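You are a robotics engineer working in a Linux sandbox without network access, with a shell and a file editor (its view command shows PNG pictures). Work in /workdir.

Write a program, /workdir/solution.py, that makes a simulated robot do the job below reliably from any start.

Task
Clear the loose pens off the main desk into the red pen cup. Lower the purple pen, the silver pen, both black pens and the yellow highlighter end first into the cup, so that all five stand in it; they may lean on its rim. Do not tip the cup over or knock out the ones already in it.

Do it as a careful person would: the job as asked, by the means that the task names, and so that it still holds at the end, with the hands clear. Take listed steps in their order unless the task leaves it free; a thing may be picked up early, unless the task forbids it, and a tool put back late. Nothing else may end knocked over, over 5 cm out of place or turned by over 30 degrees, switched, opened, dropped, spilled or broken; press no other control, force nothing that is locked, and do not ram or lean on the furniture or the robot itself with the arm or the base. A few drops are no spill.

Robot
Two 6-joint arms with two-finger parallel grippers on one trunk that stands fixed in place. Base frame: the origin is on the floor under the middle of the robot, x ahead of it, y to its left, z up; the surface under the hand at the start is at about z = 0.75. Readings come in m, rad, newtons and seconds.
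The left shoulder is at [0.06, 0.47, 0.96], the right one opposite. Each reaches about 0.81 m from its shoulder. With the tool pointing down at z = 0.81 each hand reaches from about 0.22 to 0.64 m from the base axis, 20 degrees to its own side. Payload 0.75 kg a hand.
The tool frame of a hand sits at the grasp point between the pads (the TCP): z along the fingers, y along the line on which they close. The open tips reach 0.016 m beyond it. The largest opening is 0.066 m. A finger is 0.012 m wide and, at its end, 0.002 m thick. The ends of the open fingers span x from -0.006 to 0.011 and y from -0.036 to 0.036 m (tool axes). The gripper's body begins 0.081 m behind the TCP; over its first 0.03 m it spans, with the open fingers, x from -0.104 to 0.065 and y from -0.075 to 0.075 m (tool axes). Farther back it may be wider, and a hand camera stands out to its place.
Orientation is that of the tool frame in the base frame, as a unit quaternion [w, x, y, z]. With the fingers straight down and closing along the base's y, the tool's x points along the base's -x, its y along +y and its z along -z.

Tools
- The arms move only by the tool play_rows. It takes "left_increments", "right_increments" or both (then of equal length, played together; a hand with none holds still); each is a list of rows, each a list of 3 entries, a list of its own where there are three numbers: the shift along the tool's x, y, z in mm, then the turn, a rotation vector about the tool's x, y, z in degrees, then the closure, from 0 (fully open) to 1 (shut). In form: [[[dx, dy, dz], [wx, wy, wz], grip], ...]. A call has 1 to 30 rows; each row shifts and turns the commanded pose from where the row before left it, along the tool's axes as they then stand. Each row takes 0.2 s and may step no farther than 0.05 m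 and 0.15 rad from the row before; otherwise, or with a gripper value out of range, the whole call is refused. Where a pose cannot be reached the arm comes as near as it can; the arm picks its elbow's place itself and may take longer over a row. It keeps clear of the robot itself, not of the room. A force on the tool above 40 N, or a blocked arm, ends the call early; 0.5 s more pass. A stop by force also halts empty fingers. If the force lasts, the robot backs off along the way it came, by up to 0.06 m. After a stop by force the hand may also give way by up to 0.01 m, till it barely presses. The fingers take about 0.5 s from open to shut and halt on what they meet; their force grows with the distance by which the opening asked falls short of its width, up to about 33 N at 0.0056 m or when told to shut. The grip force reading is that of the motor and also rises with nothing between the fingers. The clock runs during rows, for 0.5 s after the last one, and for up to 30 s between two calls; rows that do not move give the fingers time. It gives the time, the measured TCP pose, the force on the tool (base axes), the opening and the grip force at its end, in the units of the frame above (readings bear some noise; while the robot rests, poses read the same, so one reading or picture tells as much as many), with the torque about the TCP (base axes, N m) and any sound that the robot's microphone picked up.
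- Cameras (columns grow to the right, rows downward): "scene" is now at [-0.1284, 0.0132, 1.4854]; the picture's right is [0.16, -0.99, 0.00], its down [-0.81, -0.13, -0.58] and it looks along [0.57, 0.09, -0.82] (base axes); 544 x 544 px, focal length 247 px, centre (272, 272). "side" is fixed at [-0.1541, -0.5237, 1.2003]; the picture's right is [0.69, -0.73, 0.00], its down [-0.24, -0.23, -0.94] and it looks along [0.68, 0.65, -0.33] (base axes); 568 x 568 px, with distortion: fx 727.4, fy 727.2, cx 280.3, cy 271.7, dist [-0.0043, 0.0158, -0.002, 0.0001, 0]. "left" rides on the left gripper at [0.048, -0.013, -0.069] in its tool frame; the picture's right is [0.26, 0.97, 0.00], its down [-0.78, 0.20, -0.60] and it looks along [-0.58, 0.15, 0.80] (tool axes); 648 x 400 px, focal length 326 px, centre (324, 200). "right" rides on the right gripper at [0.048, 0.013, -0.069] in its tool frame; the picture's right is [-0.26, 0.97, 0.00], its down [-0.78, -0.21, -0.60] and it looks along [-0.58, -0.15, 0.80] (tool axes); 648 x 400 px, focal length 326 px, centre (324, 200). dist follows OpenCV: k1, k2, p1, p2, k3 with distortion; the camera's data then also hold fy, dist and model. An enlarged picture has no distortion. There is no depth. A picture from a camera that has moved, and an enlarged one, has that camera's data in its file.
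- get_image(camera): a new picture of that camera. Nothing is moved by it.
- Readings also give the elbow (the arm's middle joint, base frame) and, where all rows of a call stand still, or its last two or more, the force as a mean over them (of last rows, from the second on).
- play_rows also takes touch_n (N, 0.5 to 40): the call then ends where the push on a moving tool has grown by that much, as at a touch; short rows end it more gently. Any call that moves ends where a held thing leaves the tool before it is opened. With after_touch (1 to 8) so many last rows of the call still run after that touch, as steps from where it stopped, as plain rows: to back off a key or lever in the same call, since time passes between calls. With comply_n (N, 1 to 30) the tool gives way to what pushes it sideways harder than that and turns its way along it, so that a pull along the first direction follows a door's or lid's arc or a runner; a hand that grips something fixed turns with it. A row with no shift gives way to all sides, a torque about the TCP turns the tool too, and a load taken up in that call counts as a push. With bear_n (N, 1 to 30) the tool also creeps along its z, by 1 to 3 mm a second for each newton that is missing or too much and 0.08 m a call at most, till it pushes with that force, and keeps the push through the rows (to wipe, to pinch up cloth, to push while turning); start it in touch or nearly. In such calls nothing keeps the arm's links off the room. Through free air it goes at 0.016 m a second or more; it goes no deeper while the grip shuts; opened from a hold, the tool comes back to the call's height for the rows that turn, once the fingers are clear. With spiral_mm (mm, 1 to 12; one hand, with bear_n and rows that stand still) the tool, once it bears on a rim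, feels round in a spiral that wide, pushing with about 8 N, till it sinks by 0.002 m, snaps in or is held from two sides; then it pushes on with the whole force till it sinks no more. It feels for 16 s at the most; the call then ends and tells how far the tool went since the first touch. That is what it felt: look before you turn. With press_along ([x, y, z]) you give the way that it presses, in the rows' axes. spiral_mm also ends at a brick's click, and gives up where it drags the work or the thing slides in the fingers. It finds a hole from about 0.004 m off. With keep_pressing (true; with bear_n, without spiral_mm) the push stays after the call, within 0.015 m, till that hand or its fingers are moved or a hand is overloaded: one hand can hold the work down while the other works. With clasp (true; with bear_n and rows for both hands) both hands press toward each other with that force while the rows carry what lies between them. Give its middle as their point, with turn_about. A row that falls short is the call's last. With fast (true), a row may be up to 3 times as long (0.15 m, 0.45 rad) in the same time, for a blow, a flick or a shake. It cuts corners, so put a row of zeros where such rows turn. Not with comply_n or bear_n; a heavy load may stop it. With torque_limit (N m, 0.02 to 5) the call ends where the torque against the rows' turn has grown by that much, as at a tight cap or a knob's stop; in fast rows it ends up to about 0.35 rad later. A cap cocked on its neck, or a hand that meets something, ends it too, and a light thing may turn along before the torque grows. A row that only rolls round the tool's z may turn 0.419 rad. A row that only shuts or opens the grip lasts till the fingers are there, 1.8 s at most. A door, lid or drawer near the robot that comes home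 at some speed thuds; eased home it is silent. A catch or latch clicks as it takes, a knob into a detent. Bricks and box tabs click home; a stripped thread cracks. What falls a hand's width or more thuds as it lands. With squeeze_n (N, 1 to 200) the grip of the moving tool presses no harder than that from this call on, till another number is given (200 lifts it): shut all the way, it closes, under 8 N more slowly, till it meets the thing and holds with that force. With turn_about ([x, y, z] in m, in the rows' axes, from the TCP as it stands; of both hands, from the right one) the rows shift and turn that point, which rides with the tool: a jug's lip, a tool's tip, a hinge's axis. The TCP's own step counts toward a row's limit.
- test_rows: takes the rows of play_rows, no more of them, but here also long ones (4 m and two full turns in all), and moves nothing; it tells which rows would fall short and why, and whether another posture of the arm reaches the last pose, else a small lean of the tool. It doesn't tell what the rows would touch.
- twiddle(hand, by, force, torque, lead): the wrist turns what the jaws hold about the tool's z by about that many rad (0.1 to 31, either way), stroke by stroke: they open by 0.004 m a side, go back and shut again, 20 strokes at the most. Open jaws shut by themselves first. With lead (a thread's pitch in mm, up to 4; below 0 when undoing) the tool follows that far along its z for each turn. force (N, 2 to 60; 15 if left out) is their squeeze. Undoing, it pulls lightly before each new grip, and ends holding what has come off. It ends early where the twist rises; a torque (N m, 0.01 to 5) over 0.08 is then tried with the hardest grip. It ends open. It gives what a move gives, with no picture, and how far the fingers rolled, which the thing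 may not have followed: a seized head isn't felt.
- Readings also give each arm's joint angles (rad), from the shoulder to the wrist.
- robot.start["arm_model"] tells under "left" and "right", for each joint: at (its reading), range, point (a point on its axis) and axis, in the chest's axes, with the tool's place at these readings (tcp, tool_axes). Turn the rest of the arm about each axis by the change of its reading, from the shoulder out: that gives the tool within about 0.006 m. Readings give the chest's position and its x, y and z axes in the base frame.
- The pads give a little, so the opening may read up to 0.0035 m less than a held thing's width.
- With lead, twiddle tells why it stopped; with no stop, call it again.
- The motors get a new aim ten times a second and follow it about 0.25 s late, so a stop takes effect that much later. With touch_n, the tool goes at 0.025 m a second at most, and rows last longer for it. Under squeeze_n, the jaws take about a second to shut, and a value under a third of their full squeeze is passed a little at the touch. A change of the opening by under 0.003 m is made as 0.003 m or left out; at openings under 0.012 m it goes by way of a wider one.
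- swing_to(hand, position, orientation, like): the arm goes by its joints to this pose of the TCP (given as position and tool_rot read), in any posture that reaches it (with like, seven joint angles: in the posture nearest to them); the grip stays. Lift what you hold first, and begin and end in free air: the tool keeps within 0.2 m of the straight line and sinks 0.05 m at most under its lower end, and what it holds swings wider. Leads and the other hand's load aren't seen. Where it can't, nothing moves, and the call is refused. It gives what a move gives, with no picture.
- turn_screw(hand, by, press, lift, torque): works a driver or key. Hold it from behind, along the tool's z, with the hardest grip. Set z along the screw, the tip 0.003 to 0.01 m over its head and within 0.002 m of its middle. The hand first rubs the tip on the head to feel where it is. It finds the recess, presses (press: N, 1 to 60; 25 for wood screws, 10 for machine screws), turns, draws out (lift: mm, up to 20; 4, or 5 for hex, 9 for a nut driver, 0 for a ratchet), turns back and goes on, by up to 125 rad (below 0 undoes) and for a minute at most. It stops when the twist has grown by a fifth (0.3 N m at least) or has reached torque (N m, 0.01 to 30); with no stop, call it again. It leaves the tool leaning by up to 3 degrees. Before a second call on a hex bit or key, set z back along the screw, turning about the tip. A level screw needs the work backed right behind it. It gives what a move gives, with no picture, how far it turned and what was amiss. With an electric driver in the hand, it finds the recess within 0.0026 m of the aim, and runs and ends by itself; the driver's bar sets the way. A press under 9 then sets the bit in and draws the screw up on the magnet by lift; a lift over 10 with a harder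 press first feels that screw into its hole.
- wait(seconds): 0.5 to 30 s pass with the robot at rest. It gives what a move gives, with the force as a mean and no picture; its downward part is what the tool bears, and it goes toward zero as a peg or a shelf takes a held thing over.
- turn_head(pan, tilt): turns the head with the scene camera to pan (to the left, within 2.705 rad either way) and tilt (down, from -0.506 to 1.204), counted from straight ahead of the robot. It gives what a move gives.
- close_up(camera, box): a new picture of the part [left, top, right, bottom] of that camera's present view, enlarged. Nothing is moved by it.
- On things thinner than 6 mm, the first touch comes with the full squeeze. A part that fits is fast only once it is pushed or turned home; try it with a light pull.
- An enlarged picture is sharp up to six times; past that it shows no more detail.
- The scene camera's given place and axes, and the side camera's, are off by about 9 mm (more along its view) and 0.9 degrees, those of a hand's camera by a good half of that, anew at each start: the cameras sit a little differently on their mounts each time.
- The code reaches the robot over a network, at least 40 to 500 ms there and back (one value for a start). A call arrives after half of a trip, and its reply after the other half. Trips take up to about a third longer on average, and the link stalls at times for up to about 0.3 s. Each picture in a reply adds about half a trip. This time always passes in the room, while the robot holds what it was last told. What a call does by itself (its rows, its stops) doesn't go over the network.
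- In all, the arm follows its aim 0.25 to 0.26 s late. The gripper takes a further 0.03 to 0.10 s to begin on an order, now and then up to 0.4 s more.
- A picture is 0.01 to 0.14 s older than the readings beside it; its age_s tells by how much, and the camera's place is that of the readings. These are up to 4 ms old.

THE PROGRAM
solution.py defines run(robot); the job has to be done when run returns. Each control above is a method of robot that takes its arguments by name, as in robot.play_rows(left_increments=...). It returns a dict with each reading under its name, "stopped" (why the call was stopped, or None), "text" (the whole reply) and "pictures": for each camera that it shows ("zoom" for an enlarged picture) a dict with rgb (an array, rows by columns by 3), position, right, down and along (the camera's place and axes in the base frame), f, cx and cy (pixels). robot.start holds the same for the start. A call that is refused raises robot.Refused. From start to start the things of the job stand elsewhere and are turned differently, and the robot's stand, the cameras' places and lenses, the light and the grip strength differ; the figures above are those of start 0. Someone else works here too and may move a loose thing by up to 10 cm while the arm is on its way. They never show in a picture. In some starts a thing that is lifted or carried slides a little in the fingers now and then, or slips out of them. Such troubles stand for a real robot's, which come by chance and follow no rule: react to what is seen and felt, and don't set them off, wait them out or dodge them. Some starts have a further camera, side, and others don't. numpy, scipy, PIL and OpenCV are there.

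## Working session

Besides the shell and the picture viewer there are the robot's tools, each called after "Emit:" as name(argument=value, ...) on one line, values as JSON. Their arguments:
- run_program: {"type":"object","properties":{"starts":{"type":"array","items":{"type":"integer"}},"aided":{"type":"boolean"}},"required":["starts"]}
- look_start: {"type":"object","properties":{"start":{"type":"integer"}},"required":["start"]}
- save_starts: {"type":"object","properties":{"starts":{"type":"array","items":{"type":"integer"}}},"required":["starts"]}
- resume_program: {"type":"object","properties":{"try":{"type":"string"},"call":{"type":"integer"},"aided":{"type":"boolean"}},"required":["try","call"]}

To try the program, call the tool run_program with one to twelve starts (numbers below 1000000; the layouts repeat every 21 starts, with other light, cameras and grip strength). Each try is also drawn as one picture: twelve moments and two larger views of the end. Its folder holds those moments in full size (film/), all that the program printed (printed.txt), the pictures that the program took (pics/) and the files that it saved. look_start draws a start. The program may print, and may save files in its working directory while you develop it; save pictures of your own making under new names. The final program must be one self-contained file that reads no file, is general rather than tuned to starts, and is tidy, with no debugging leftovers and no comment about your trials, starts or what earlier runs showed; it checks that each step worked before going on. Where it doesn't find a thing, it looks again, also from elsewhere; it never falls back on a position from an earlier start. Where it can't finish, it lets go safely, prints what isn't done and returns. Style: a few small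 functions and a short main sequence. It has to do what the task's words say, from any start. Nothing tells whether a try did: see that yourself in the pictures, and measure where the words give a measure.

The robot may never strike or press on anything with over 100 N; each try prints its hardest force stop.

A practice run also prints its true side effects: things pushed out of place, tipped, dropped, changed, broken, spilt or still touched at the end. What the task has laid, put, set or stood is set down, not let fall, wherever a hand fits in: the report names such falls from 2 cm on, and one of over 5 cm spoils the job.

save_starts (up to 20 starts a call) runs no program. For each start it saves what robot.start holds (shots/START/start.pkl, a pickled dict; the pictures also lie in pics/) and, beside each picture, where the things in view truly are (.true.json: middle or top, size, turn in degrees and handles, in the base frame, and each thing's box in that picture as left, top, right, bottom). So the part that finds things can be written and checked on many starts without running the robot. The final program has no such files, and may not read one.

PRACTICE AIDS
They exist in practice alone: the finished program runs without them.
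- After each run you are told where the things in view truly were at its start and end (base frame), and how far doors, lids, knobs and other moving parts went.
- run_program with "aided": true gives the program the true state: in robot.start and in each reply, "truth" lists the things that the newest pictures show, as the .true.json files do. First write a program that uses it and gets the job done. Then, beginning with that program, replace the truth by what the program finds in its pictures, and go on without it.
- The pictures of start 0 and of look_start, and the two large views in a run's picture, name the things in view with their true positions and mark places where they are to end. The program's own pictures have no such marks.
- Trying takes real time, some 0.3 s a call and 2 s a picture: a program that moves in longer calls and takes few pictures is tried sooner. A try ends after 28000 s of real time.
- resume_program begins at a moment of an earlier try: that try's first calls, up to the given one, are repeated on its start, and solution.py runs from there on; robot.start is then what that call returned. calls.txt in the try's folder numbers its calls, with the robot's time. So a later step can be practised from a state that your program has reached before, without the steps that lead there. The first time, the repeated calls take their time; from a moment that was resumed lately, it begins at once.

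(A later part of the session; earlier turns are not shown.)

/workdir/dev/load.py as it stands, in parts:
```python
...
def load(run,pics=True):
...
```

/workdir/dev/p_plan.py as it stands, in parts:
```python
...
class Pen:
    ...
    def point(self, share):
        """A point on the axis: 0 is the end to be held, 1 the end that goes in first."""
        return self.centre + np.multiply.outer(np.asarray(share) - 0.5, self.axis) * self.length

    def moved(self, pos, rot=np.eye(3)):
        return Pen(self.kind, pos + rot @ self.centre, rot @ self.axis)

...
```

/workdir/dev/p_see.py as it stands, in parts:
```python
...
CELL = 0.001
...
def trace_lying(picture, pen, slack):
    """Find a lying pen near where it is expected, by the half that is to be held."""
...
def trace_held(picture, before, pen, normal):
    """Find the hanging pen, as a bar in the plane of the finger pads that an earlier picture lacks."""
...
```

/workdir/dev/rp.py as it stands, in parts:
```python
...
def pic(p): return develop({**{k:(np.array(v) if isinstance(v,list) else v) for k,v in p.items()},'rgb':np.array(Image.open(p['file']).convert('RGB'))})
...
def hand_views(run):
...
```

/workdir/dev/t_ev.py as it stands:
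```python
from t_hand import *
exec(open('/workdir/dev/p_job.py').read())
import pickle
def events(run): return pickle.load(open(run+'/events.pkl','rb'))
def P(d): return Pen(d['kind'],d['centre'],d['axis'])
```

View /workdir/v/a.png

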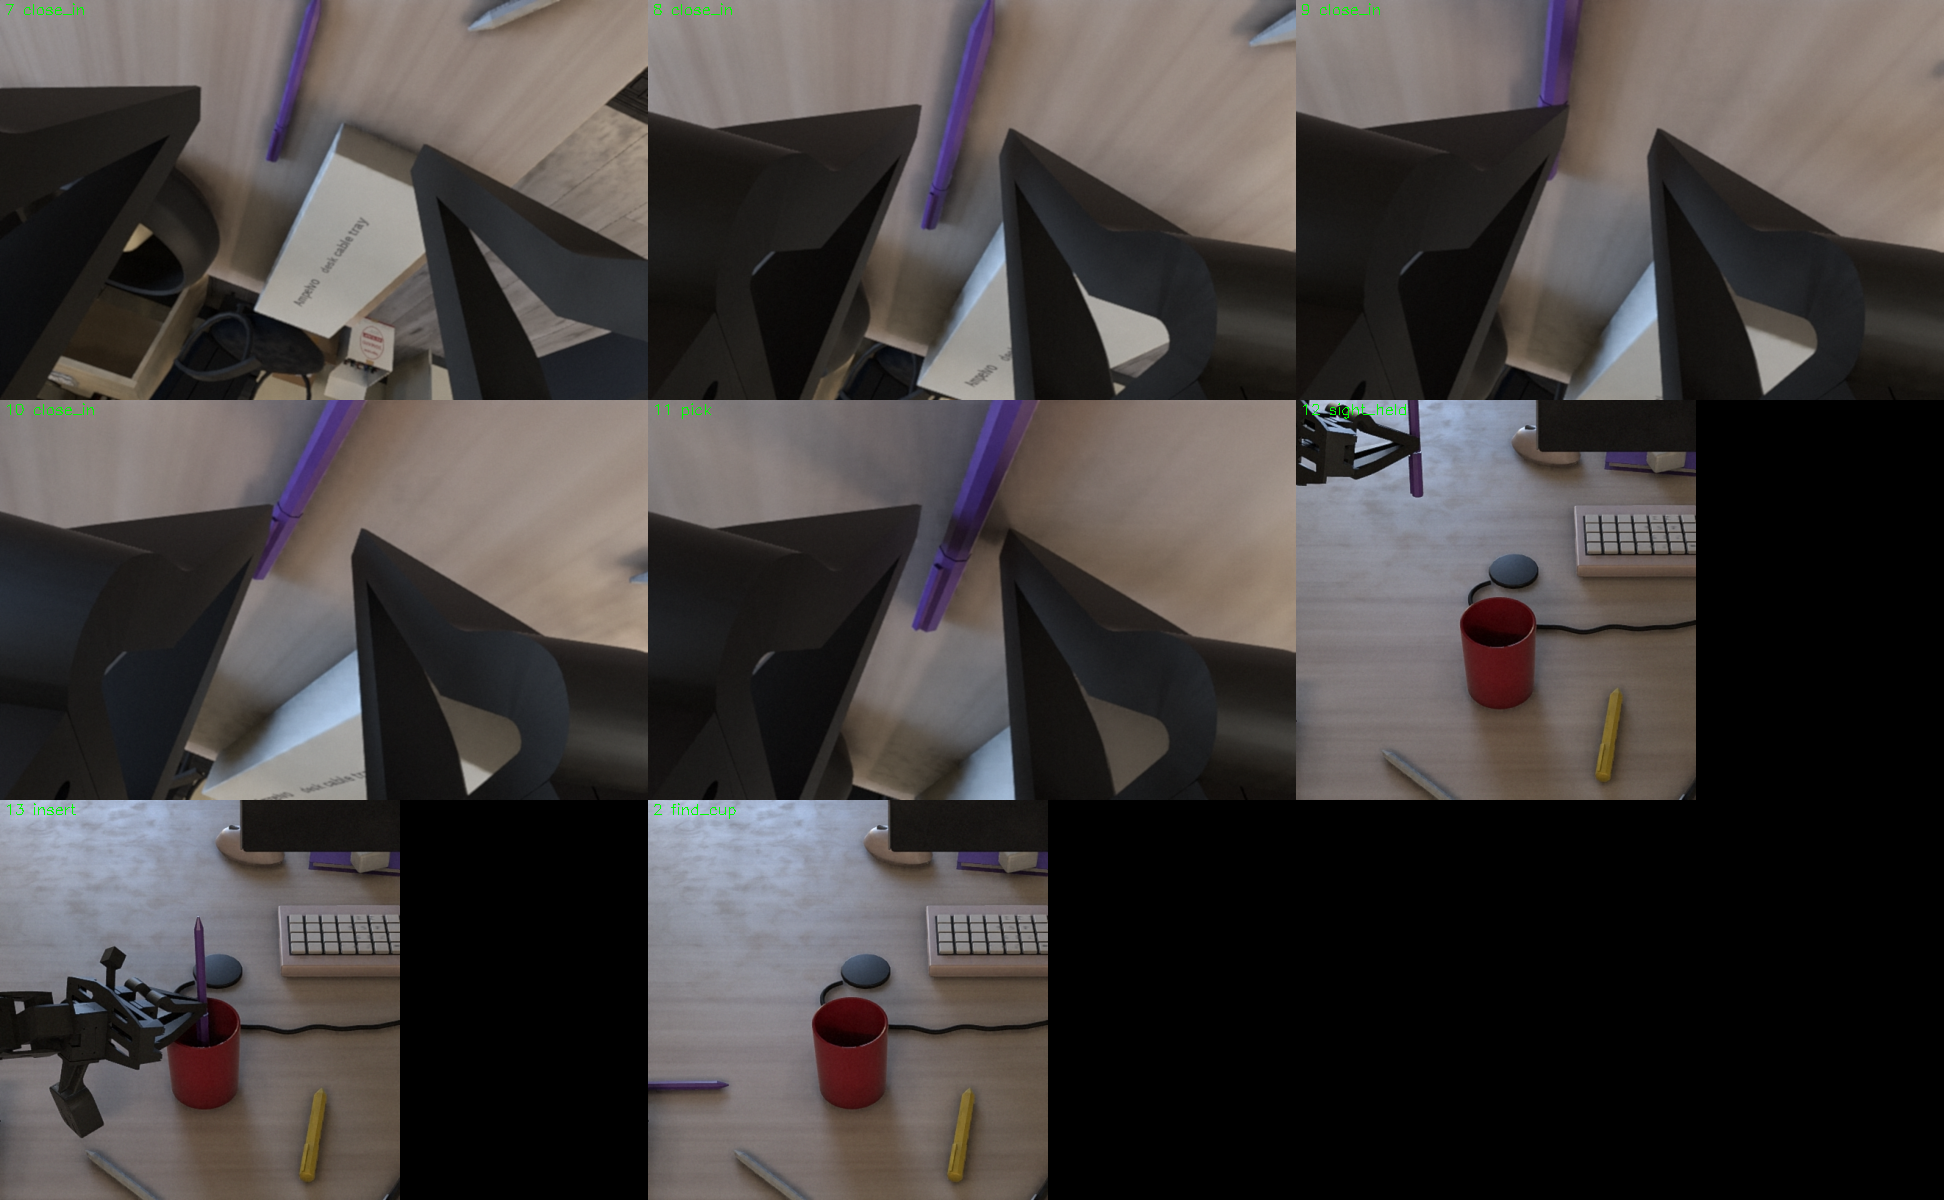

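```bash
cd /workdir/dev; cat > t_ends.py <<'E'
from rp import *
cv2.setNumThreads(1)
G=trace_lying.__globals__; _bs=bar_start; keep={}
def bs(evidence,cell,angle,width):
    steps=np.arange(-100,101); offsets=np.linspace(-1,1,13)*(width/2+0.005)/CELL
    rows=cell[0]+steps[:,None]*np.cos(angle)-offsets*np.sin(angle); columns=cell[1]+steps[:,None]*np.sin(angle)+offsets*np.cos(angle)
    strip=ndimage.map_coordinates(evidence,[rows,columns],order=1,cval=np.nan)
    profile=np.sort(strip[:,3:10],axis=1)[:,3:].mean(axis=1)-np.nan_to_num(np.fmin(strip[:,0],strip[:,-1]))
    gains=np.cumsum(np.nan_to_num(profile-0.4*np.nanpercentile(profile,80))); last=np.argmax(gains-np.minimum.accumulate(gains)); first=last-np.argmin(gains[last::-1])
    keep.update(first=steps[first],last=steps[last],lshow=bool(last<197 and np.isfinite(profile[last+3])),cell=cell,angle=angle); r=_bs(evidence,cell,angle,width); keep['fshow']=bool(r[1]); return r
G['bar_start']=bs
_bb=best_bar
def bb(evidence,points,*a,**k):
    r=_bb(evidence,points,*a,**k); keep['score']=float(r[0]); keep['p']=points[r[1]]; return r
G['best_bar']=bb
L=[];H=[]
for run in sorted(glob.glob('../runs/01[6-9]_*'))[int(sys.argv[1])::2]:
    for k,tag,p,arm,ev in hand_views(run):
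        if ev:
            args,err,r=ev; pen=P(args[1])
            try: f=trace_lying(p,pen,args[2])
            except Trouble: continue
            far=keep['last']-(f.point(0)-keep['p'])@f.axis*1e3
            L.append((run[-3:],k,pen.kind[0],args[2],round(keep['score'],2),keep['fshow'],keep['lshow'],round(far)))
    log=load(run,False); E=events(run)
    for j,(name,a,b,args,err,r) in enumerate(E):
        if name=='sight_held' and not err:
            sv=[e for e in E[:j] if e[0]=='survey' and e[5]][-1]; before=pic(log[sv[2]-3][2]['pictures']['zoom']); now=pic(log[b-1][2]['pictures']['zoom'])
            h=args[1]['hand']; l=log[b-2][2]; w,x,y,z=l[h+'_tool_rot']; rot=Rotation.from_quat([x,y,z,w]).as_matrix(); pos=np.array(l[h+'_position'])-args[4]
            pen=P(args[2]).moved(pos,rot); f=trace_held(now,before,pen,rot[:,1])
            H.append((run[-3:],b,pen.kind[0],round(keep['score'],2),round(-keep['first']-(pen.point(1)-keep['p'])@f.axis*1e3)))
pickle.dump((L,H),open(f'/tmp/ends{sys.argv[1]}.pkl','wb'))
E
(python3 t_ends.py 0 & python3 t_ends.py 1; wait) 2>&1 | grep -v -i Warn | tail -5
cat > t_ends2.py <<'E'
import pickle,numpy as np
A=[pickle.load(open(f'/tmp/ends{k}.pkl','rb')) for k in(0,1)]; L=A[0][0]+A[1][0]; H=A[0][1]+A[1][1]
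print(len(L),len(H))
for slack in(0.035,0.018,0.01,0.014):
    R=[l for l in L if l[3]==slack]; print(slack,len(R),'start hidden',sum(not l[5] for l in R),'low scores',sorted((l[4],l[0],l[2]) for l in R)[:6])
    print('   hidden start, short:',sorted(((l[7],)+l[:3]+(l[4],l[6]) for l in R if not l[5]))[:8])
    print('   shown start, short:',sorted(((l[7],)+l[:3]+(l[4],l[6]) for l in R if l[5]))[:6])
print('held',sorted(H,key=lambda h:h[4])[:14]); print(sorted(H,key=lambda h:h[4])[-5:])
E
python3 t_ends2.py
```

```text
1038 288
0.035 285 start hidden 5 low scores [(0.42, '199', 'b'), (0.51, '154', 'b'), (0.54, '161', 'y'), (0.54, '180', 'b'), (0.54, '197', 'p'), (0.55, '159', 'b')]
   hidden start, short: [(131, '187', 7, 'p', 0.99, True), (132, '208', 7, 'p', 0.98, True), (133, '166', 9, 'p', 0.98, True), (147, '145', 114, 'b', 0.72, False), (147, '159', 24, 's', 0.91, True)]
   shown start, short: [(73, '197', 9, 'p', 0.54, True), (87, '185', 73, 'y', 0.82, True), (88, '164', 78, 'y', 0.78, True), (93, '163', 25, 'p', 0.75, True), (93, '188', 75, 'y', 0.55, True), (96, '161', 81, 'y', 0.54, True)]
0.018 248 start hidden 13 low scores [(0.45, '145', 'y'), (0.52, '197', 'p'), (0.53, '159', 'y'), (0.54, '130', 'y'), (0.54, '188', 'y'), (0.56, '154', 'b')]
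   hidden start, short: [(52, '145', 189, 'y', 0.45, False), (75, '207', 8, 'p', 0.79, False), (79, '145', 190, 'y', 0.79, True), (97, '145', 191, 'y', 0.89, True), (125, '166', 33, 'p', 0.99, True), (129, '199', 8, 'p', 0.97, True), (133, '187', 8, 'p', 1.0, True), (135, '136', 8, 'p', 0.97, False)]
   shown start, short: [(37, '154', 8, 'p', 0.69, False), (38, '147', 50, 'b', 0.74, False), (41, '152', 16, 'p', 0.57, False), (41, '157', 64, 'y', 0.78, False), (42, '141', 8, 'p', 0.78, False), (42, '174', 68, 'y', 0.84, False)]
0.01 258 start hidden 13 low scores [(0.26, '208', 'p'), (0.46, '166', 'p'), (0.48, '170', 'p'), (0.49, '163', 'p'), (0.49, '171', 'y'), (0.49, '199', 'b')]
   hidden start, short: [(26, '208', 9, 'p', 0.26, False), (39, '208', 10, 'p', 0.57, False), (70, '170', 11, 'p', 0.48, True), (81, '166', 39, 'p', 0.65, True), (87, '170', 12, 'p', 0.56, True), (101, '170', 13, 'p', 0.65, True), (109, '166', 53, 'p', 0.98, True), (122, '166', 35, 'p', 0.96, False)]
   shown start, short: [(34, '149', 27, 's', 0.68, False), (45, '163', 27, 'p', 0.49, False), (46, '141', 9, 'p', 0.91, False), (46, '171', 54, 'b', 0.92, False), (48, '154', 9, 'p', 0.78, False), (50, '166', 40, 'p', 0.46, True)]
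0.014 247 start hidden 16 low scores [(0.37, '130', 'y'), (0.4, '149', 'p'), (0.42, '171', 'y'), (0.42, '184', 'y'), (0.42, '193', 'y'), (0.42, '197', 'p')]
   hidden start, short: [(32, '166', 37, 'p', 0.5, False), (78, '164', 81, 'y', 0.69, True), (79, '208', 11, 'p', 0.9, True), (93, '166', 50, 'p', 0.84, True), (102, '166', 21, 'p', 0.9, True), (117, '145', 75, 's', 0.99, True), (130, '136', 10, 'p', 0.87, False), (130, '166', 64, 'p', 0.98, True)]
   shown start, short: [(42, '149', 28, 's', 0.72, False), (44, '149', 13, 'p', 0.4, False), (57, '141', 10, 'p', 0.97, False), (57, '141', 22, 's', 0.75, False), (70, '163', 44, 's', 0.92, False), (73, '208', 35, 'b', 0.86, False)]
held [('208', 37, 'p', 0.76, -67), ('148', 127, 's', 0.91, -42), ('164', 41, 'p', 0.95, -36), ('164', 124, 's', 0.92, -33), ('185', 37, 'p', 0.95, -25), ('185', 93, 's', 0.92, -18), ('174', 152, 'b', 0.93, -12), ('174', 210, 'b', 0.93, -12), ('195', 205, 'b', 0.91, -11), ('196', 63, 'p', 0.95, -9), ('136', 107, 's', 0.38, -8), ('148', 38, 'p', 0.96, -8), ('130', 306, 'b', 0.93, -7), ('195', 147, 'b', 0.93, -7)]
[('191', 42, 'p', 0.96, 28), ('191', 104, 's', 0.93, 30), ('159', 268, 'y', 0.93, 34), ('184', 97, 's', 0.92, 35), ('148', 114, 's', 0.91, 54)]
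```

```bash
cd /workdir/dev; cat > t_lag4.py <<'E'
from rp import *
first=[]
for run in sorted(glob.glob(sys.argv[1])):
    log=load(run,False); E=events(run)
    for k,(name,a,b,args,err,r) in enumerate(E):
        if name=='descend' and args[3][0]>0.1 and r is not None:
            h=args[0]['hand']; H=args[3]; L=[log[i][2] for i in range(a,b)]
            lag=[round((l[h+'_position'][2]-args[1][2]-z)*1e3) for l,z in zip(L[:-1],H)]; F=[round(l[h+'_ft_force'][2]) for l in L[:-1]]
            first.append(lag[1])
            if r>0.07:
                T=next(log[i][2]['truth'] for i in range(a,0,-1) if log[i][2].get('pictures')); c=[np.array(t['centre']) for t in T if t['name']=='pen cup'][0]
                print(run[-3:],a,h,round(r*1e3),'lag',lag,'F',F,'e',L[0][h+'_joint angles'][3],[(((np.array(t['centre'])-c)[:2]*1e3).round().tolist()) for t in T if t['name']=='pen' and 0.8<t['centre'][2]<0.84])
print(np.percentile(first,[0,10,50,90,97,100]))
E
python3 t_lag4.py '../runs/019_*'
```

```text
196 125 left 131 lag [-1, 1, 6] F [-6, -1, 6] e 1.101 [[10.0, 7.0]]
196 133 left 88 lag [-2, -2, -4, -6, -2, 0] F [-6, 3, 4, 5, 4, 6] e 1.091 [[10.0, 7.0]]
197 261 right 116 lag [1, -1, -1, 4] F [-4, 0, -2, 1] e 0.887 [[14.0, -1.0], [7.0, -21.0], [4.0, -12.0], [-7.0, 9.0]]
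201 119 left 144 lag [-2, 7, 19] F [-3, 12, 15] e 0.997 [[3.0, -1.0]]
201 185 right 139 lag [4, 2, 14] F [1, 7, 8] e 0.96 [[3.0, -1.0], [16.0, 6.0]]
201 193 right 140 lag [2, 3, 15] F [0, 6, 9] e 0.853 [[3.0, -1.0], [15.0, 7.0]]
207 151 right 92 lag [2, 3, -1, -3, -3, 4] F [-7, 3, 4, 6, 5, 4] e 0.944 [[11.0, -3.0], [4.0, -18.0]]
207 217 right 78 lag [0, -1, -7, -5, -4, 0, 2] F [-4, 1, 0, 4, 3, 5, 6] e 0.956 [[8.0, -10.0], [3.0, -18.0], [-1.0, 24.0]]
207 229 right 104 lag [-1, -2, -3, 2, 4] F [-1, 0, 1, 4, 6] e 0.915 [[8.0, -10.0], [3.0, -18.0], [-1.0, 24.0]]
208 226 right 129 lag [0, -1, 4] F [0, 5, 6] e 0.822 [[20.0, -8.0], [11.0, 3.0], [-14.0, 1.0]]
[-6. -2.  1.  4.  7.  7.]
```

```bash
cd /workdir; cat build.sh; wc -l dev/p_*.py; cat dev/p_arm.py dev/p_plan.py
```

```text
#!/bin/sh
cd /workdir/dev; cat p_arm.py p_plan.py p_see.py p_job.py "$@" > ../solution.py; python3 -c "import ast;ast.parse(open('../solution.py').read())"
  147 dev/p_aided.py
  207 dev/p_arm.py
  196 dev/p_job.py
  184 dev/p_plan.py
  287 dev/p_see.py
 1021 total
"""Lower the loose pens on the desk, one by one and end first, into the red cup."""
from collections import Counter
from contextlib import suppress
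from dataclasses import dataclass, replace
from itertools import product

import cv2
import numpy as np
from scipy import ndimage, optimize, spatial
from scipy.spatial.transform import Rotation

# The job. Lengths are in metres and angles in radians.
ORDER = ["purple", "silver", "black", "black", "yellow"]
PEN_SIZE = {"purple": (0.14, 0.009), "silver": (0.14, 0.009), "black": (0.14, 0.009), "yellow": (0.12, 0.013)}
DESK = 0.75
CUP_RADIUS, CUP_HEIGHT, CUP_FLOOR = 0.0375, 0.09, 0.003
SAFE_HEIGHT = DESK + 0.17
WORK_AREA = np.array([0.52, -0.03, DESK])

# The robot.
AHEAD, LEFT, UP = np.eye(3)
SIDE = {"left": 1, "right": -1}
SHOULDER = {"left": np.array([0.06, 0.47, 0.96]), "right": np.array([0.06, -0.47, 0.96])}
MIRROR = {"left": np.array([-1.0, 1, 1, -1, 1, -1]), "right": np.ones(6)}
UPPER_ARM, FOREARM, HAND, CRANK = 0.3059, 0.3, 0.1997, 0.1974
JOINT_MIN = np.array([-3.0, -1.75, 0.40, -3.0, -1.78, -3.0])
JOINT_MAX = np.array([3.0, 1.19, 3.05, 3.0, 2.14, 3.0])
MAX_OPENING = 0.066
FINGERTIP = np.array([0.008, 0.0, 0.016])
# One finger, from its tip back: near x, far x, thickness and z, in the tool frame.
FINGER = np.array([[-0.004, 0.008, 0.002, 0.016], [-0.009, 0.011, 0.008, 0.003], [-0.012, 0.013, 0.014, -0.01],
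                   [-0.015, 0.015, 0.018, -0.02], [-0.02, 0.02, 0.023, -0.035], [-0.028, 0.028, 0.027, -0.052]])


class Trouble(Exception):
    """A step did not work out as planned."""


# ---------------------------------------------------------------- geometry

def unit(v):
    return np.asarray(v, float) / np.linalg.norm(v)


def heading(angle):
    return np.array([np.cos(angle), np.sin(angle), 0.0])


def bearing(v):
    return np.arctan2(v[1], v[0])


def turn(rotvec):
    return Rotation.from_rotvec(rotvec).as_matrix()


def turn_y(a):
    return np.array([[np.cos(a), 0, np.sin(a)], [0, 1, 0], [-np.sin(a), 0, np.cos(a)]])


def turn_z(a):
    return np.array([[np.cos(a), -np.sin(a), 0], [np.sin(a), np.cos(a), 0], [0, 0, 1]])


def frame(first, second):
    """Right-handed axes: one exactly along first, the next as near to second as can be."""
    third = unit(np.cross(first, second))
    return np.column_stack([first, np.cross(third, first), third])


def fingers_down(direction, tilt, roll=0.0):
    """Tool rotation that straddles a level direction, with the fingertips leading along it by tilt."""
    return turn(direction * roll) @ turn_z(bearing(direction)) @ turn_y(np.pi - tilt)


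def forward(hand, joints):
    """Tool position and rotation for six joint angles."""
    a = joints * MIRROR[hand]
    elbow = SHOULDER[hand] + (turn_z(a[0]) @ turn_y(a[1] + CRANK))[:, 2] * UPPER_ARM
    forearm = turn_z(a[0]) @ turn_y(a[1] + a[2])
    rot = forearm @ turn_z(a[3]) @ turn_y(a[4]) @ turn_z(a[5])
    return elbow + forearm[:, 2] * FOREARM + rot[:, 2] * HAND, rot


def inverse(hand, pos, rot):
    """The posture with the wrist bent downward that reaches a tool pose, or None."""
    wrist = pos - rot[:, 2] * HAND - SHOULDER[hand]
    cos_bend = (wrist @ wrist - UPPER_ARM ** 2 - FOREARM ** 2) / (2 * UPPER_ARM * FOREARM)
    if abs(cos_bend) >= 1:
        return None
    bend = np.arccos(cos_bend)
    pitch = (np.arctan2(np.hypot(*wrist[:2]), wrist[2])
             - np.arctan2(FOREARM * np.sin(bend), UPPER_ARM + FOREARM * cos_bend))
    m = (turn_z(bearing(wrist)) @ turn_y(pitch + bend)).T @ rot
    joints = MIRROR[hand] * [bearing(wrist), pitch - CRANK, bend + CRANK, np.arctan2(m[1, 2], m[0, 2]),
                             np.arccos(np.clip(m[2, 2], -1, 1)), np.arctan2(m[2, 1], -m[2, 0])]
    return joints if np.all(joints > JOINT_MIN) and np.all(joints < JOINT_MAX) else None


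# ---------------------------------------------------------------- moving

class Arm:
    """One arm, moved in absolute poses, with the sag and friction of its soft joints offset."""

    def __init__(self, robot, hand):
        self.robot, self.hand = robot, hand
        self.closure = 0.0
        self.mount_votes = 0.0
        self.extra_sag, self.extra_friction = np.zeros((2, 6))
        self._read(robot.start)
        self.command = self.pos, self.rot

    def _read(self, reply):
        w, x, y, z = reply[self.hand + "_tool_rot"]
        self.pos = np.array(reply[self.hand + "_position"])
        self.rot = Rotation.from_quat([x, y, z, w]).as_matrix()
        self.joints = np.delete(reply[self.hand + "_joint angles"], 2)
        self.gap = reply[self.hand + "_finger_gap"]
        self.push = reply[self.hand + "_ft_force"][2]
        if reply.get("stopped"):
            self.command = self.pos, self.rot
            raise Trouble(reply["stopped"])

    def _aim(self, joints, step):
        """The command that brings the joints to these angles while they move by step."""
        outward = heading(joints[0] * MIRROR[self.hand][0])
        lever = FOREARM * np.sin(joints[1] + joints[2]) + 0.1 * forward(self.hand, joints)[1][:, 2] @ outward
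        reach = lever + UPPER_ARM * np.sin(joints[1] + CRANK)
        sag = np.array([0, 0.05 * reach, 0.016 * lever, 0, 0, 0])
        friction = np.array([0.003, 0.038 * abs(reach), 0.025 * abs(lever), 0.003, 0.004, 0.004])
        return joints - sag - self.extra_sag + (friction + self.extra_friction) * np.clip(step / 0.002, -1, 1)

    def _play(self, rows, **options):
        for first in range(0, len(rows), 30):
            self._read(self.robot.play_rows(**{self.hand + "_increments": rows[first:first + 30]}, **options))

    def _rows_to(self, aim):
        pos, rot = forward(self.hand, aim)
        shift = self.command[1].T @ (pos - self.command[0])
        spin = Rotation.from_matrix(self.command[1].T @ rot).as_rotvec()
        parts = int(max(np.linalg.norm(shift) / 0.048, np.linalg.norm(spin) / 0.145)) + 1
        self.command = pos, rot
        return [[(turn(-spin * k / parts) @ shift * 1000 / parts).tolist(),
                 np.degrees(spin / parts).tolist(), self.closure] for k in range(parts)]

    def _still(self, count):
        return [[[0, 0, 0], [0, 0, 0], self.closure]] * count

    def _follow(self, path, learn=True):
        """Pass through these postures, and learn from what the joints then still lack."""
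        if any(joints is None for joints in path) or np.abs(np.diff(path, axis=0)).max() > 1.0:
            raise Trouble("out of reach")
        steps = np.diff(path, axis=0) * (len(path) - 1)
        aims = [self._aim(joints, step) for joints, step in zip(path, [steps[0], *steps])]
        self._play([row for aim in aims for row in self._rows_to(aim)] + self._still(2))
        lack = learn * np.clip(path[-1] - self.joints, -0.008, 0.008) * (np.abs(steps[-1]) > 0.01)
        self.extra_sag -= 0.25 * lack
        self.extra_friction += 0.25 * lack * np.sign(steps[-1])

    def move(self, pos, rot=None, step=0.02):
        """Go to a pose along a straight line, by about step a row."""
        spin = np.zeros(3) if rot is None else Rotation.from_matrix(self.rot.T @ rot).as_rotvec()
        count = int(max(np.linalg.norm(pos - self.pos) / step, np.linalg.norm(spin) / 0.1)) + 1
        self._follow([self.joints] + [inverse(self.hand, self.pos + (pos - self.pos) * s, self.rot @ turn(spin * s))
                                      for s in np.arange(1, count + 1) / count])

    def swing(self, pos, rot, tip=FINGERTIP):
        """Go to a pose by turning the joints evenly, raised wherever the tip would dip on the way."""
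        goal = inverse(self.hand, pos, rot)
        if goal is None:
            raise Trouble("out of reach")
        floor = min(SAFE_HEIGHT, (pos + rot @ tip)[2])
        count = int(max(np.linalg.norm(goal - self.joints) / 0.13, np.linalg.norm(pos - self.pos) / 0.03)) + 1
        path = [self.joints]
        for joints in np.linspace(self.joints, goal, count + 1)[1:]:
            pos, rot = forward(self.hand, joints)
            raised = inverse(self.hand, pos + UP * max(0, floor - (pos + rot @ tip)[2]), rot)
            path.append(joints if raised is None else raised)
        self._follow(path)

    def descend(self, pos, rot, heights, way=UP):
        """Come down on a pose by way of these heights over it, and ease off at a touch. Gives the height reached."""
        self.move(pos + way * heights[0], rot)
        path = [inverse(self.hand, pos + way * height, rot) for height in heights]
        lags = [0.007]
        for k, height in enumerate(heights[1:]):
            self._follow(path[k:k + 2], learn=False)
            lags.append(self.pos[2] - pos[2] - height)
            if lags[-1] > min(lags[-3:]) + (0.003 if self.push > 18 else 0.005):
                self._follow([self.joints + 0.001 * np.sign(path[k + 1] - path[k]), self.joints], learn=False)
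                break
        return height + lags[-1]

    def rise(self, tip=FINGERTIP):
        """Go straight up until the tip is above everything on the desk."""
        lack = SAFE_HEIGHT - (self.pos + self.rot @ tip)[2]
        if lack > 0.005:
            self.move(self.pos + UP * lack)

    def grip(self, opening):
        self.closure = float(1 - opening / MAX_OPENING)
        self._play(self._still(3))

    def look(self):
        return develop(self.robot.get_image(camera=self.hand)["pictures"][self.hand])


# ---------------------------------------------------------------- planning

STUBS = {"purple": (0.025, 0.035, 0.045), "silver": (0.025, 0.035, 0.045), "black": (0.025, 0.035, 0.045),
         "yellow": (0.019, 0.027)}
FINGER_ROOM = 0.017
HOVER = 0.15
STANDBY = 0.155


@dataclass
class Pen:
    kind: str
    centre: np.ndarray
    axis: np.ndarray

    @property
    def length(self):
        return PEN_SIZE[self.kind][0]

    @property
    def width(self):
        return PEN_SIZE[self.kind][1]

    def point(self, share):
        """A point on the axis: 0 is the end to be held, 1 the end that goes in first."""
        return self.centre + np.multiply.outer(np.asarray(share) - 0.5, self.axis) * self.length

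    def moved(self, pos, rot=np.eye(3)):
        return Pen(self.kind, pos + rot @ self.centre, rot @ self.axis)

    def seen_from(self, pos, rot):
        return self.moved(-rot.T @ pos, rot.T)


@dataclass
class Scene:
    """The desk as the head camera has it."""
    cup: np.ndarray
    pens: list
    clutter: np.ndarray
    overview: dict


@dataclass
class Grasp:
    hand: str
    pen: Pen
    stub: float
    tilt: float
    roll: float

    def pose(self, back=0.0):
        """The tool pose with the fingertips on the desk astride the pen, or back from there with its end in view."""
        rot = fingers_down(self.pen.axis, self.tilt, self.roll)
        spot = self.pen.point(self.stub / self.pen.length) - UP * self.pen.width / 2
        return spot - rot @ (FINGERTIP + [-(self.stub + 0.01) * (max(back, 0) / HOVER) ** 1.5, 0, back]), rot

    def overhead(self, back=0.0):
        pos, rot = self.pose(back)
        return pos + UP * max(0, SAFE_HEIGHT - (pos + rot @ FINGERTIP)[2]), rot

    def held(self):
        """The pen in the tool frame."""
        return self.pen.seen_from(*self.pose())


def hand_outline(opening):
    """Points on the fingers, their rail and the camera mounts, in the tool frame."""
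    fingers = [(x, side * (opening / 2 + thick), z) for *xs, thick, z in FINGER for x in xs for side in (-1, 1)]
    rail = list(product((-0.02, 0.02), np.linspace(-0.075, 0.075, 7), [-0.075]))
    mounts = [(x, y, z) for y in (-0.026, 0.026) for x, z in
              ((0.04, -0.07), (0.065, -0.07), (0.065, -0.095), (-0.06, -0.09), (-0.104, -0.09), (-0.13, -0.12))]
    return np.array(fingers + rail + mounts)


def crowding(points, tops, radius, margin):
    """By how much the points come closer than margin to upright columns with these tops; a touch counts far more."""
    if not len(tops):
        return 0.0
    out = spatial.distance.cdist(points[:, :2], np.asarray(tops)[:, :2]) - radius
    over = points[:, 2:] - np.asarray(tops)[:, 2]
    near = np.maximum(out, over) < margin
    out, over = out[near], over[near]
    clearance = np.where((out > 0) & (over > 0), np.hypot(out, over), np.maximum(out, over)).min(initial=margin)
    return margin - clearance + 4 * max(0.0, margin / 4 - clearance)


def awkwardness(hand, poses):
    """A cost that grows toward the limits of the arm; infinite if it cannot pass through the poses."""
    path = [inverse(hand, pos, rot) for pos, rot in poses]
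    if any(joints is None for joints in path) or np.abs(np.diff(path, axis=0)).max() > 1.5:
        return np.inf
    room = np.minimum(path - JOINT_MIN, JOINT_MAX - path).min(axis=0)
    straight_wrist = np.maximum(0.45 - np.array(path)[:, 4], 0).max()
    return 8 * np.maximum([0, 0.1, 0.45, 0.9, 0.2, 0.3] - room, 0).sum() + 8 * straight_wrist


def standing_position(held, rot, cup):
    """Where the tool is when the held pen stands on the cup's floor and crosses the middle of its mouth."""
    return cup + UP * CUP_FLOOR + 0.075 * (rot @ held.axis) * [1, 1, 0] - rot @ held.point(1)


def plan_insertion(hand, held, scene, offset=0.0):
    """Cost and tool rotation for standing a held pen in the cup from the side.

    Its top is to lean away from the head and from the hand that comes last, which leaves room for the pens to come.
    """
    last = max(scene.pens, key=lambda pen: ORDER.index(pen.kind))
    best = np.radians([75, 6, 12] if SIDE[hand] * (last.centre[1] - scene.cup[1]) > 0 else [75, 12, 0])
    options, outline = [], hand_outline(held.width)
    for angles in np.radians(list(product([55, 65, 75, 85, 95], [12, 6, 0, -6], [-6, 0, 6, 12]))):
        approach, (lean, pitch) = heading(-SIDE[hand] * angles[0]), np.tan(angles[1:])
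        rot = frame(unit(-UP - AHEAD * lean - approach * pitch), approach) @ frame(held.axis, UP).T
        pos = standing_position(held, rot, scene.cup)
        cost = awkwardness(hand, [(pos + offset - rot @ held.axis * back + AHEAD * slack, rot)
                                  for back, slack in ((STANDBY, 0.012), (0.07, 0), (-0.025, 0))])
        if cost < np.inf:
            points = pos + outline @ rot.T
            cost += (np.abs(angles - best) @ [2, 5, 14] + 300 * crowding(points, scene.clutter, 0.005, 0.015)
                     + 300 * max(0, DESK + 0.035 - points[:, 2].min())
                     + 50 * crowding(points, [scene.cup + UP * (CUP_HEIGHT - 0.006)], CUP_RADIUS, 0.008))
        options.append((cost, rot))
    return min(options, key=lambda option: option[0])


def collision_cost(points, scene):
    """A cost for coming near the cup, the pens that stand in it or the other things on the desk."""
    return (400 * crowding(points, [scene.cup + UP * CUP_HEIGHT], CUP_RADIUS, 0.02)
            + 200 * crowding(points, [scene.cup + [0.015, 0, 0.135]], 0.048, 0.015)
            + 300 * crowding(points, scene.clutter, 0.003, 0.012))


def grasp_cost(grasp, scene):
    pos, rot = grasp.pose()
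    poses = [grasp.overhead(HOVER), grasp.pose(HOVER), grasp.pose(0.06), grasp.pose(-0.015), grasp.overhead()]
    cost = awkwardness(grasp.hand, poses)
    if cost == np.inf:
        return cost
    outline = hand_outline(grasp.pen.width + FINGER_ROOM) @ rot.T
    points = np.vstack([outline + grasp.pose(back)[0] for back in (0, 0.025, 0.06, 0.1)]
                       + [outline + pos + 0.04 * UP, hand_outline(MAX_OPENING) @ rot.T + grasp.pose(HOVER)[0]])
    others = [point + 0.006 * UP for pen in scene.pens if np.any(pen.centre != grasp.pen.centre)
              for point in pen.point(np.linspace(0, 1, 30))]
    return (cost + 4 * abs(grasp.tilt - np.radians(30)) + 60 * grasp.roll ** 2 + 100 * grasp.stub
            + 3 * np.linalg.norm(pos - SHOULDER[grasp.hand])
            + collision_cost(points, scene) + 300 * crowding(points, others, 0.006, 0.005))


def plan_lift(arm, grasp, scene):
    """The shift that takes a gripped pen up and, as far as there is room, in from the desk's front edge."""
    pos, rot = grasp.pose()
    load = np.vstack([pos + hand_outline(grasp.pen.width) @ rot.T, grasp.pen.point(np.linspace(0, 1, 15))])
    wanted, options = np.clip(scene.cup[0] + 0.03 - pos[0], 0, 0.15), []
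    for share, aside in product((1, 0.7, 0.4, 0), (0, 0.04, -0.04, 0.08, -0.08)):
        shift = np.array([share * wanted, aside, SAFE_HEIGHT - DESK])
        points = np.vstack([load + shift * part for part in np.linspace(0.1, 1, 10)])
        options.append((awkwardness(arm.hand, [(arm.pos, arm.rot), (arm.pos + shift, arm.rot)])
                        + collision_cost(points, scene) + 25 * (1 - share) * wanted + 8 * abs(aside), shift))
    return min(options, key=lambda option: option[0])[1]


def plan_grasp(kind, scene, failed):
    """The pen, the hand, the place on the pen and the lean of the fingers that leave the most room."""
    options = []
    for pen, hand, way, tilt in product(scene.pens, SIDE, (1, -1), np.radians([10, 20, 30, 38])):
        if pen.kind == kind:
            grasps = [Grasp(hand, replace(pen, axis=way * pen.axis), stub, tilt, roll)
                      for stub in STUBS[kind] for roll in np.radians([0, -7, 7, -13, 13])]
            repeats = sum(1 + (old.tilt == tilt) for old in failed
                          if old.hand == hand and np.linalg.norm(old.pen.point(0) - grasps[0].pen.point(0)) < 0.02)
            shared = plan_insertion(hand, grasps[0].held(), scene)[0] / 2 + 1.2 * repeats
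            options += [(shared + grasp_cost(grasp, scene), grasp) for grasp in grasps]
    cost, grasp = min(options, key=lambda option: option[0])
    if cost == np.inf:
        raise Trouble("neither hand reaches it")
    return grasp


def lookout_pose(hand, x=0.38):
    """Out of the head camera's way, with the hand's own camera on the middle of the desk."""
    pos = np.array([x, 0.34 * SIDE[hand], DESK + 0.29])
    return pos, fingers_down(heading(bearing(WORK_AREA - pos)), np.radians(18))
```

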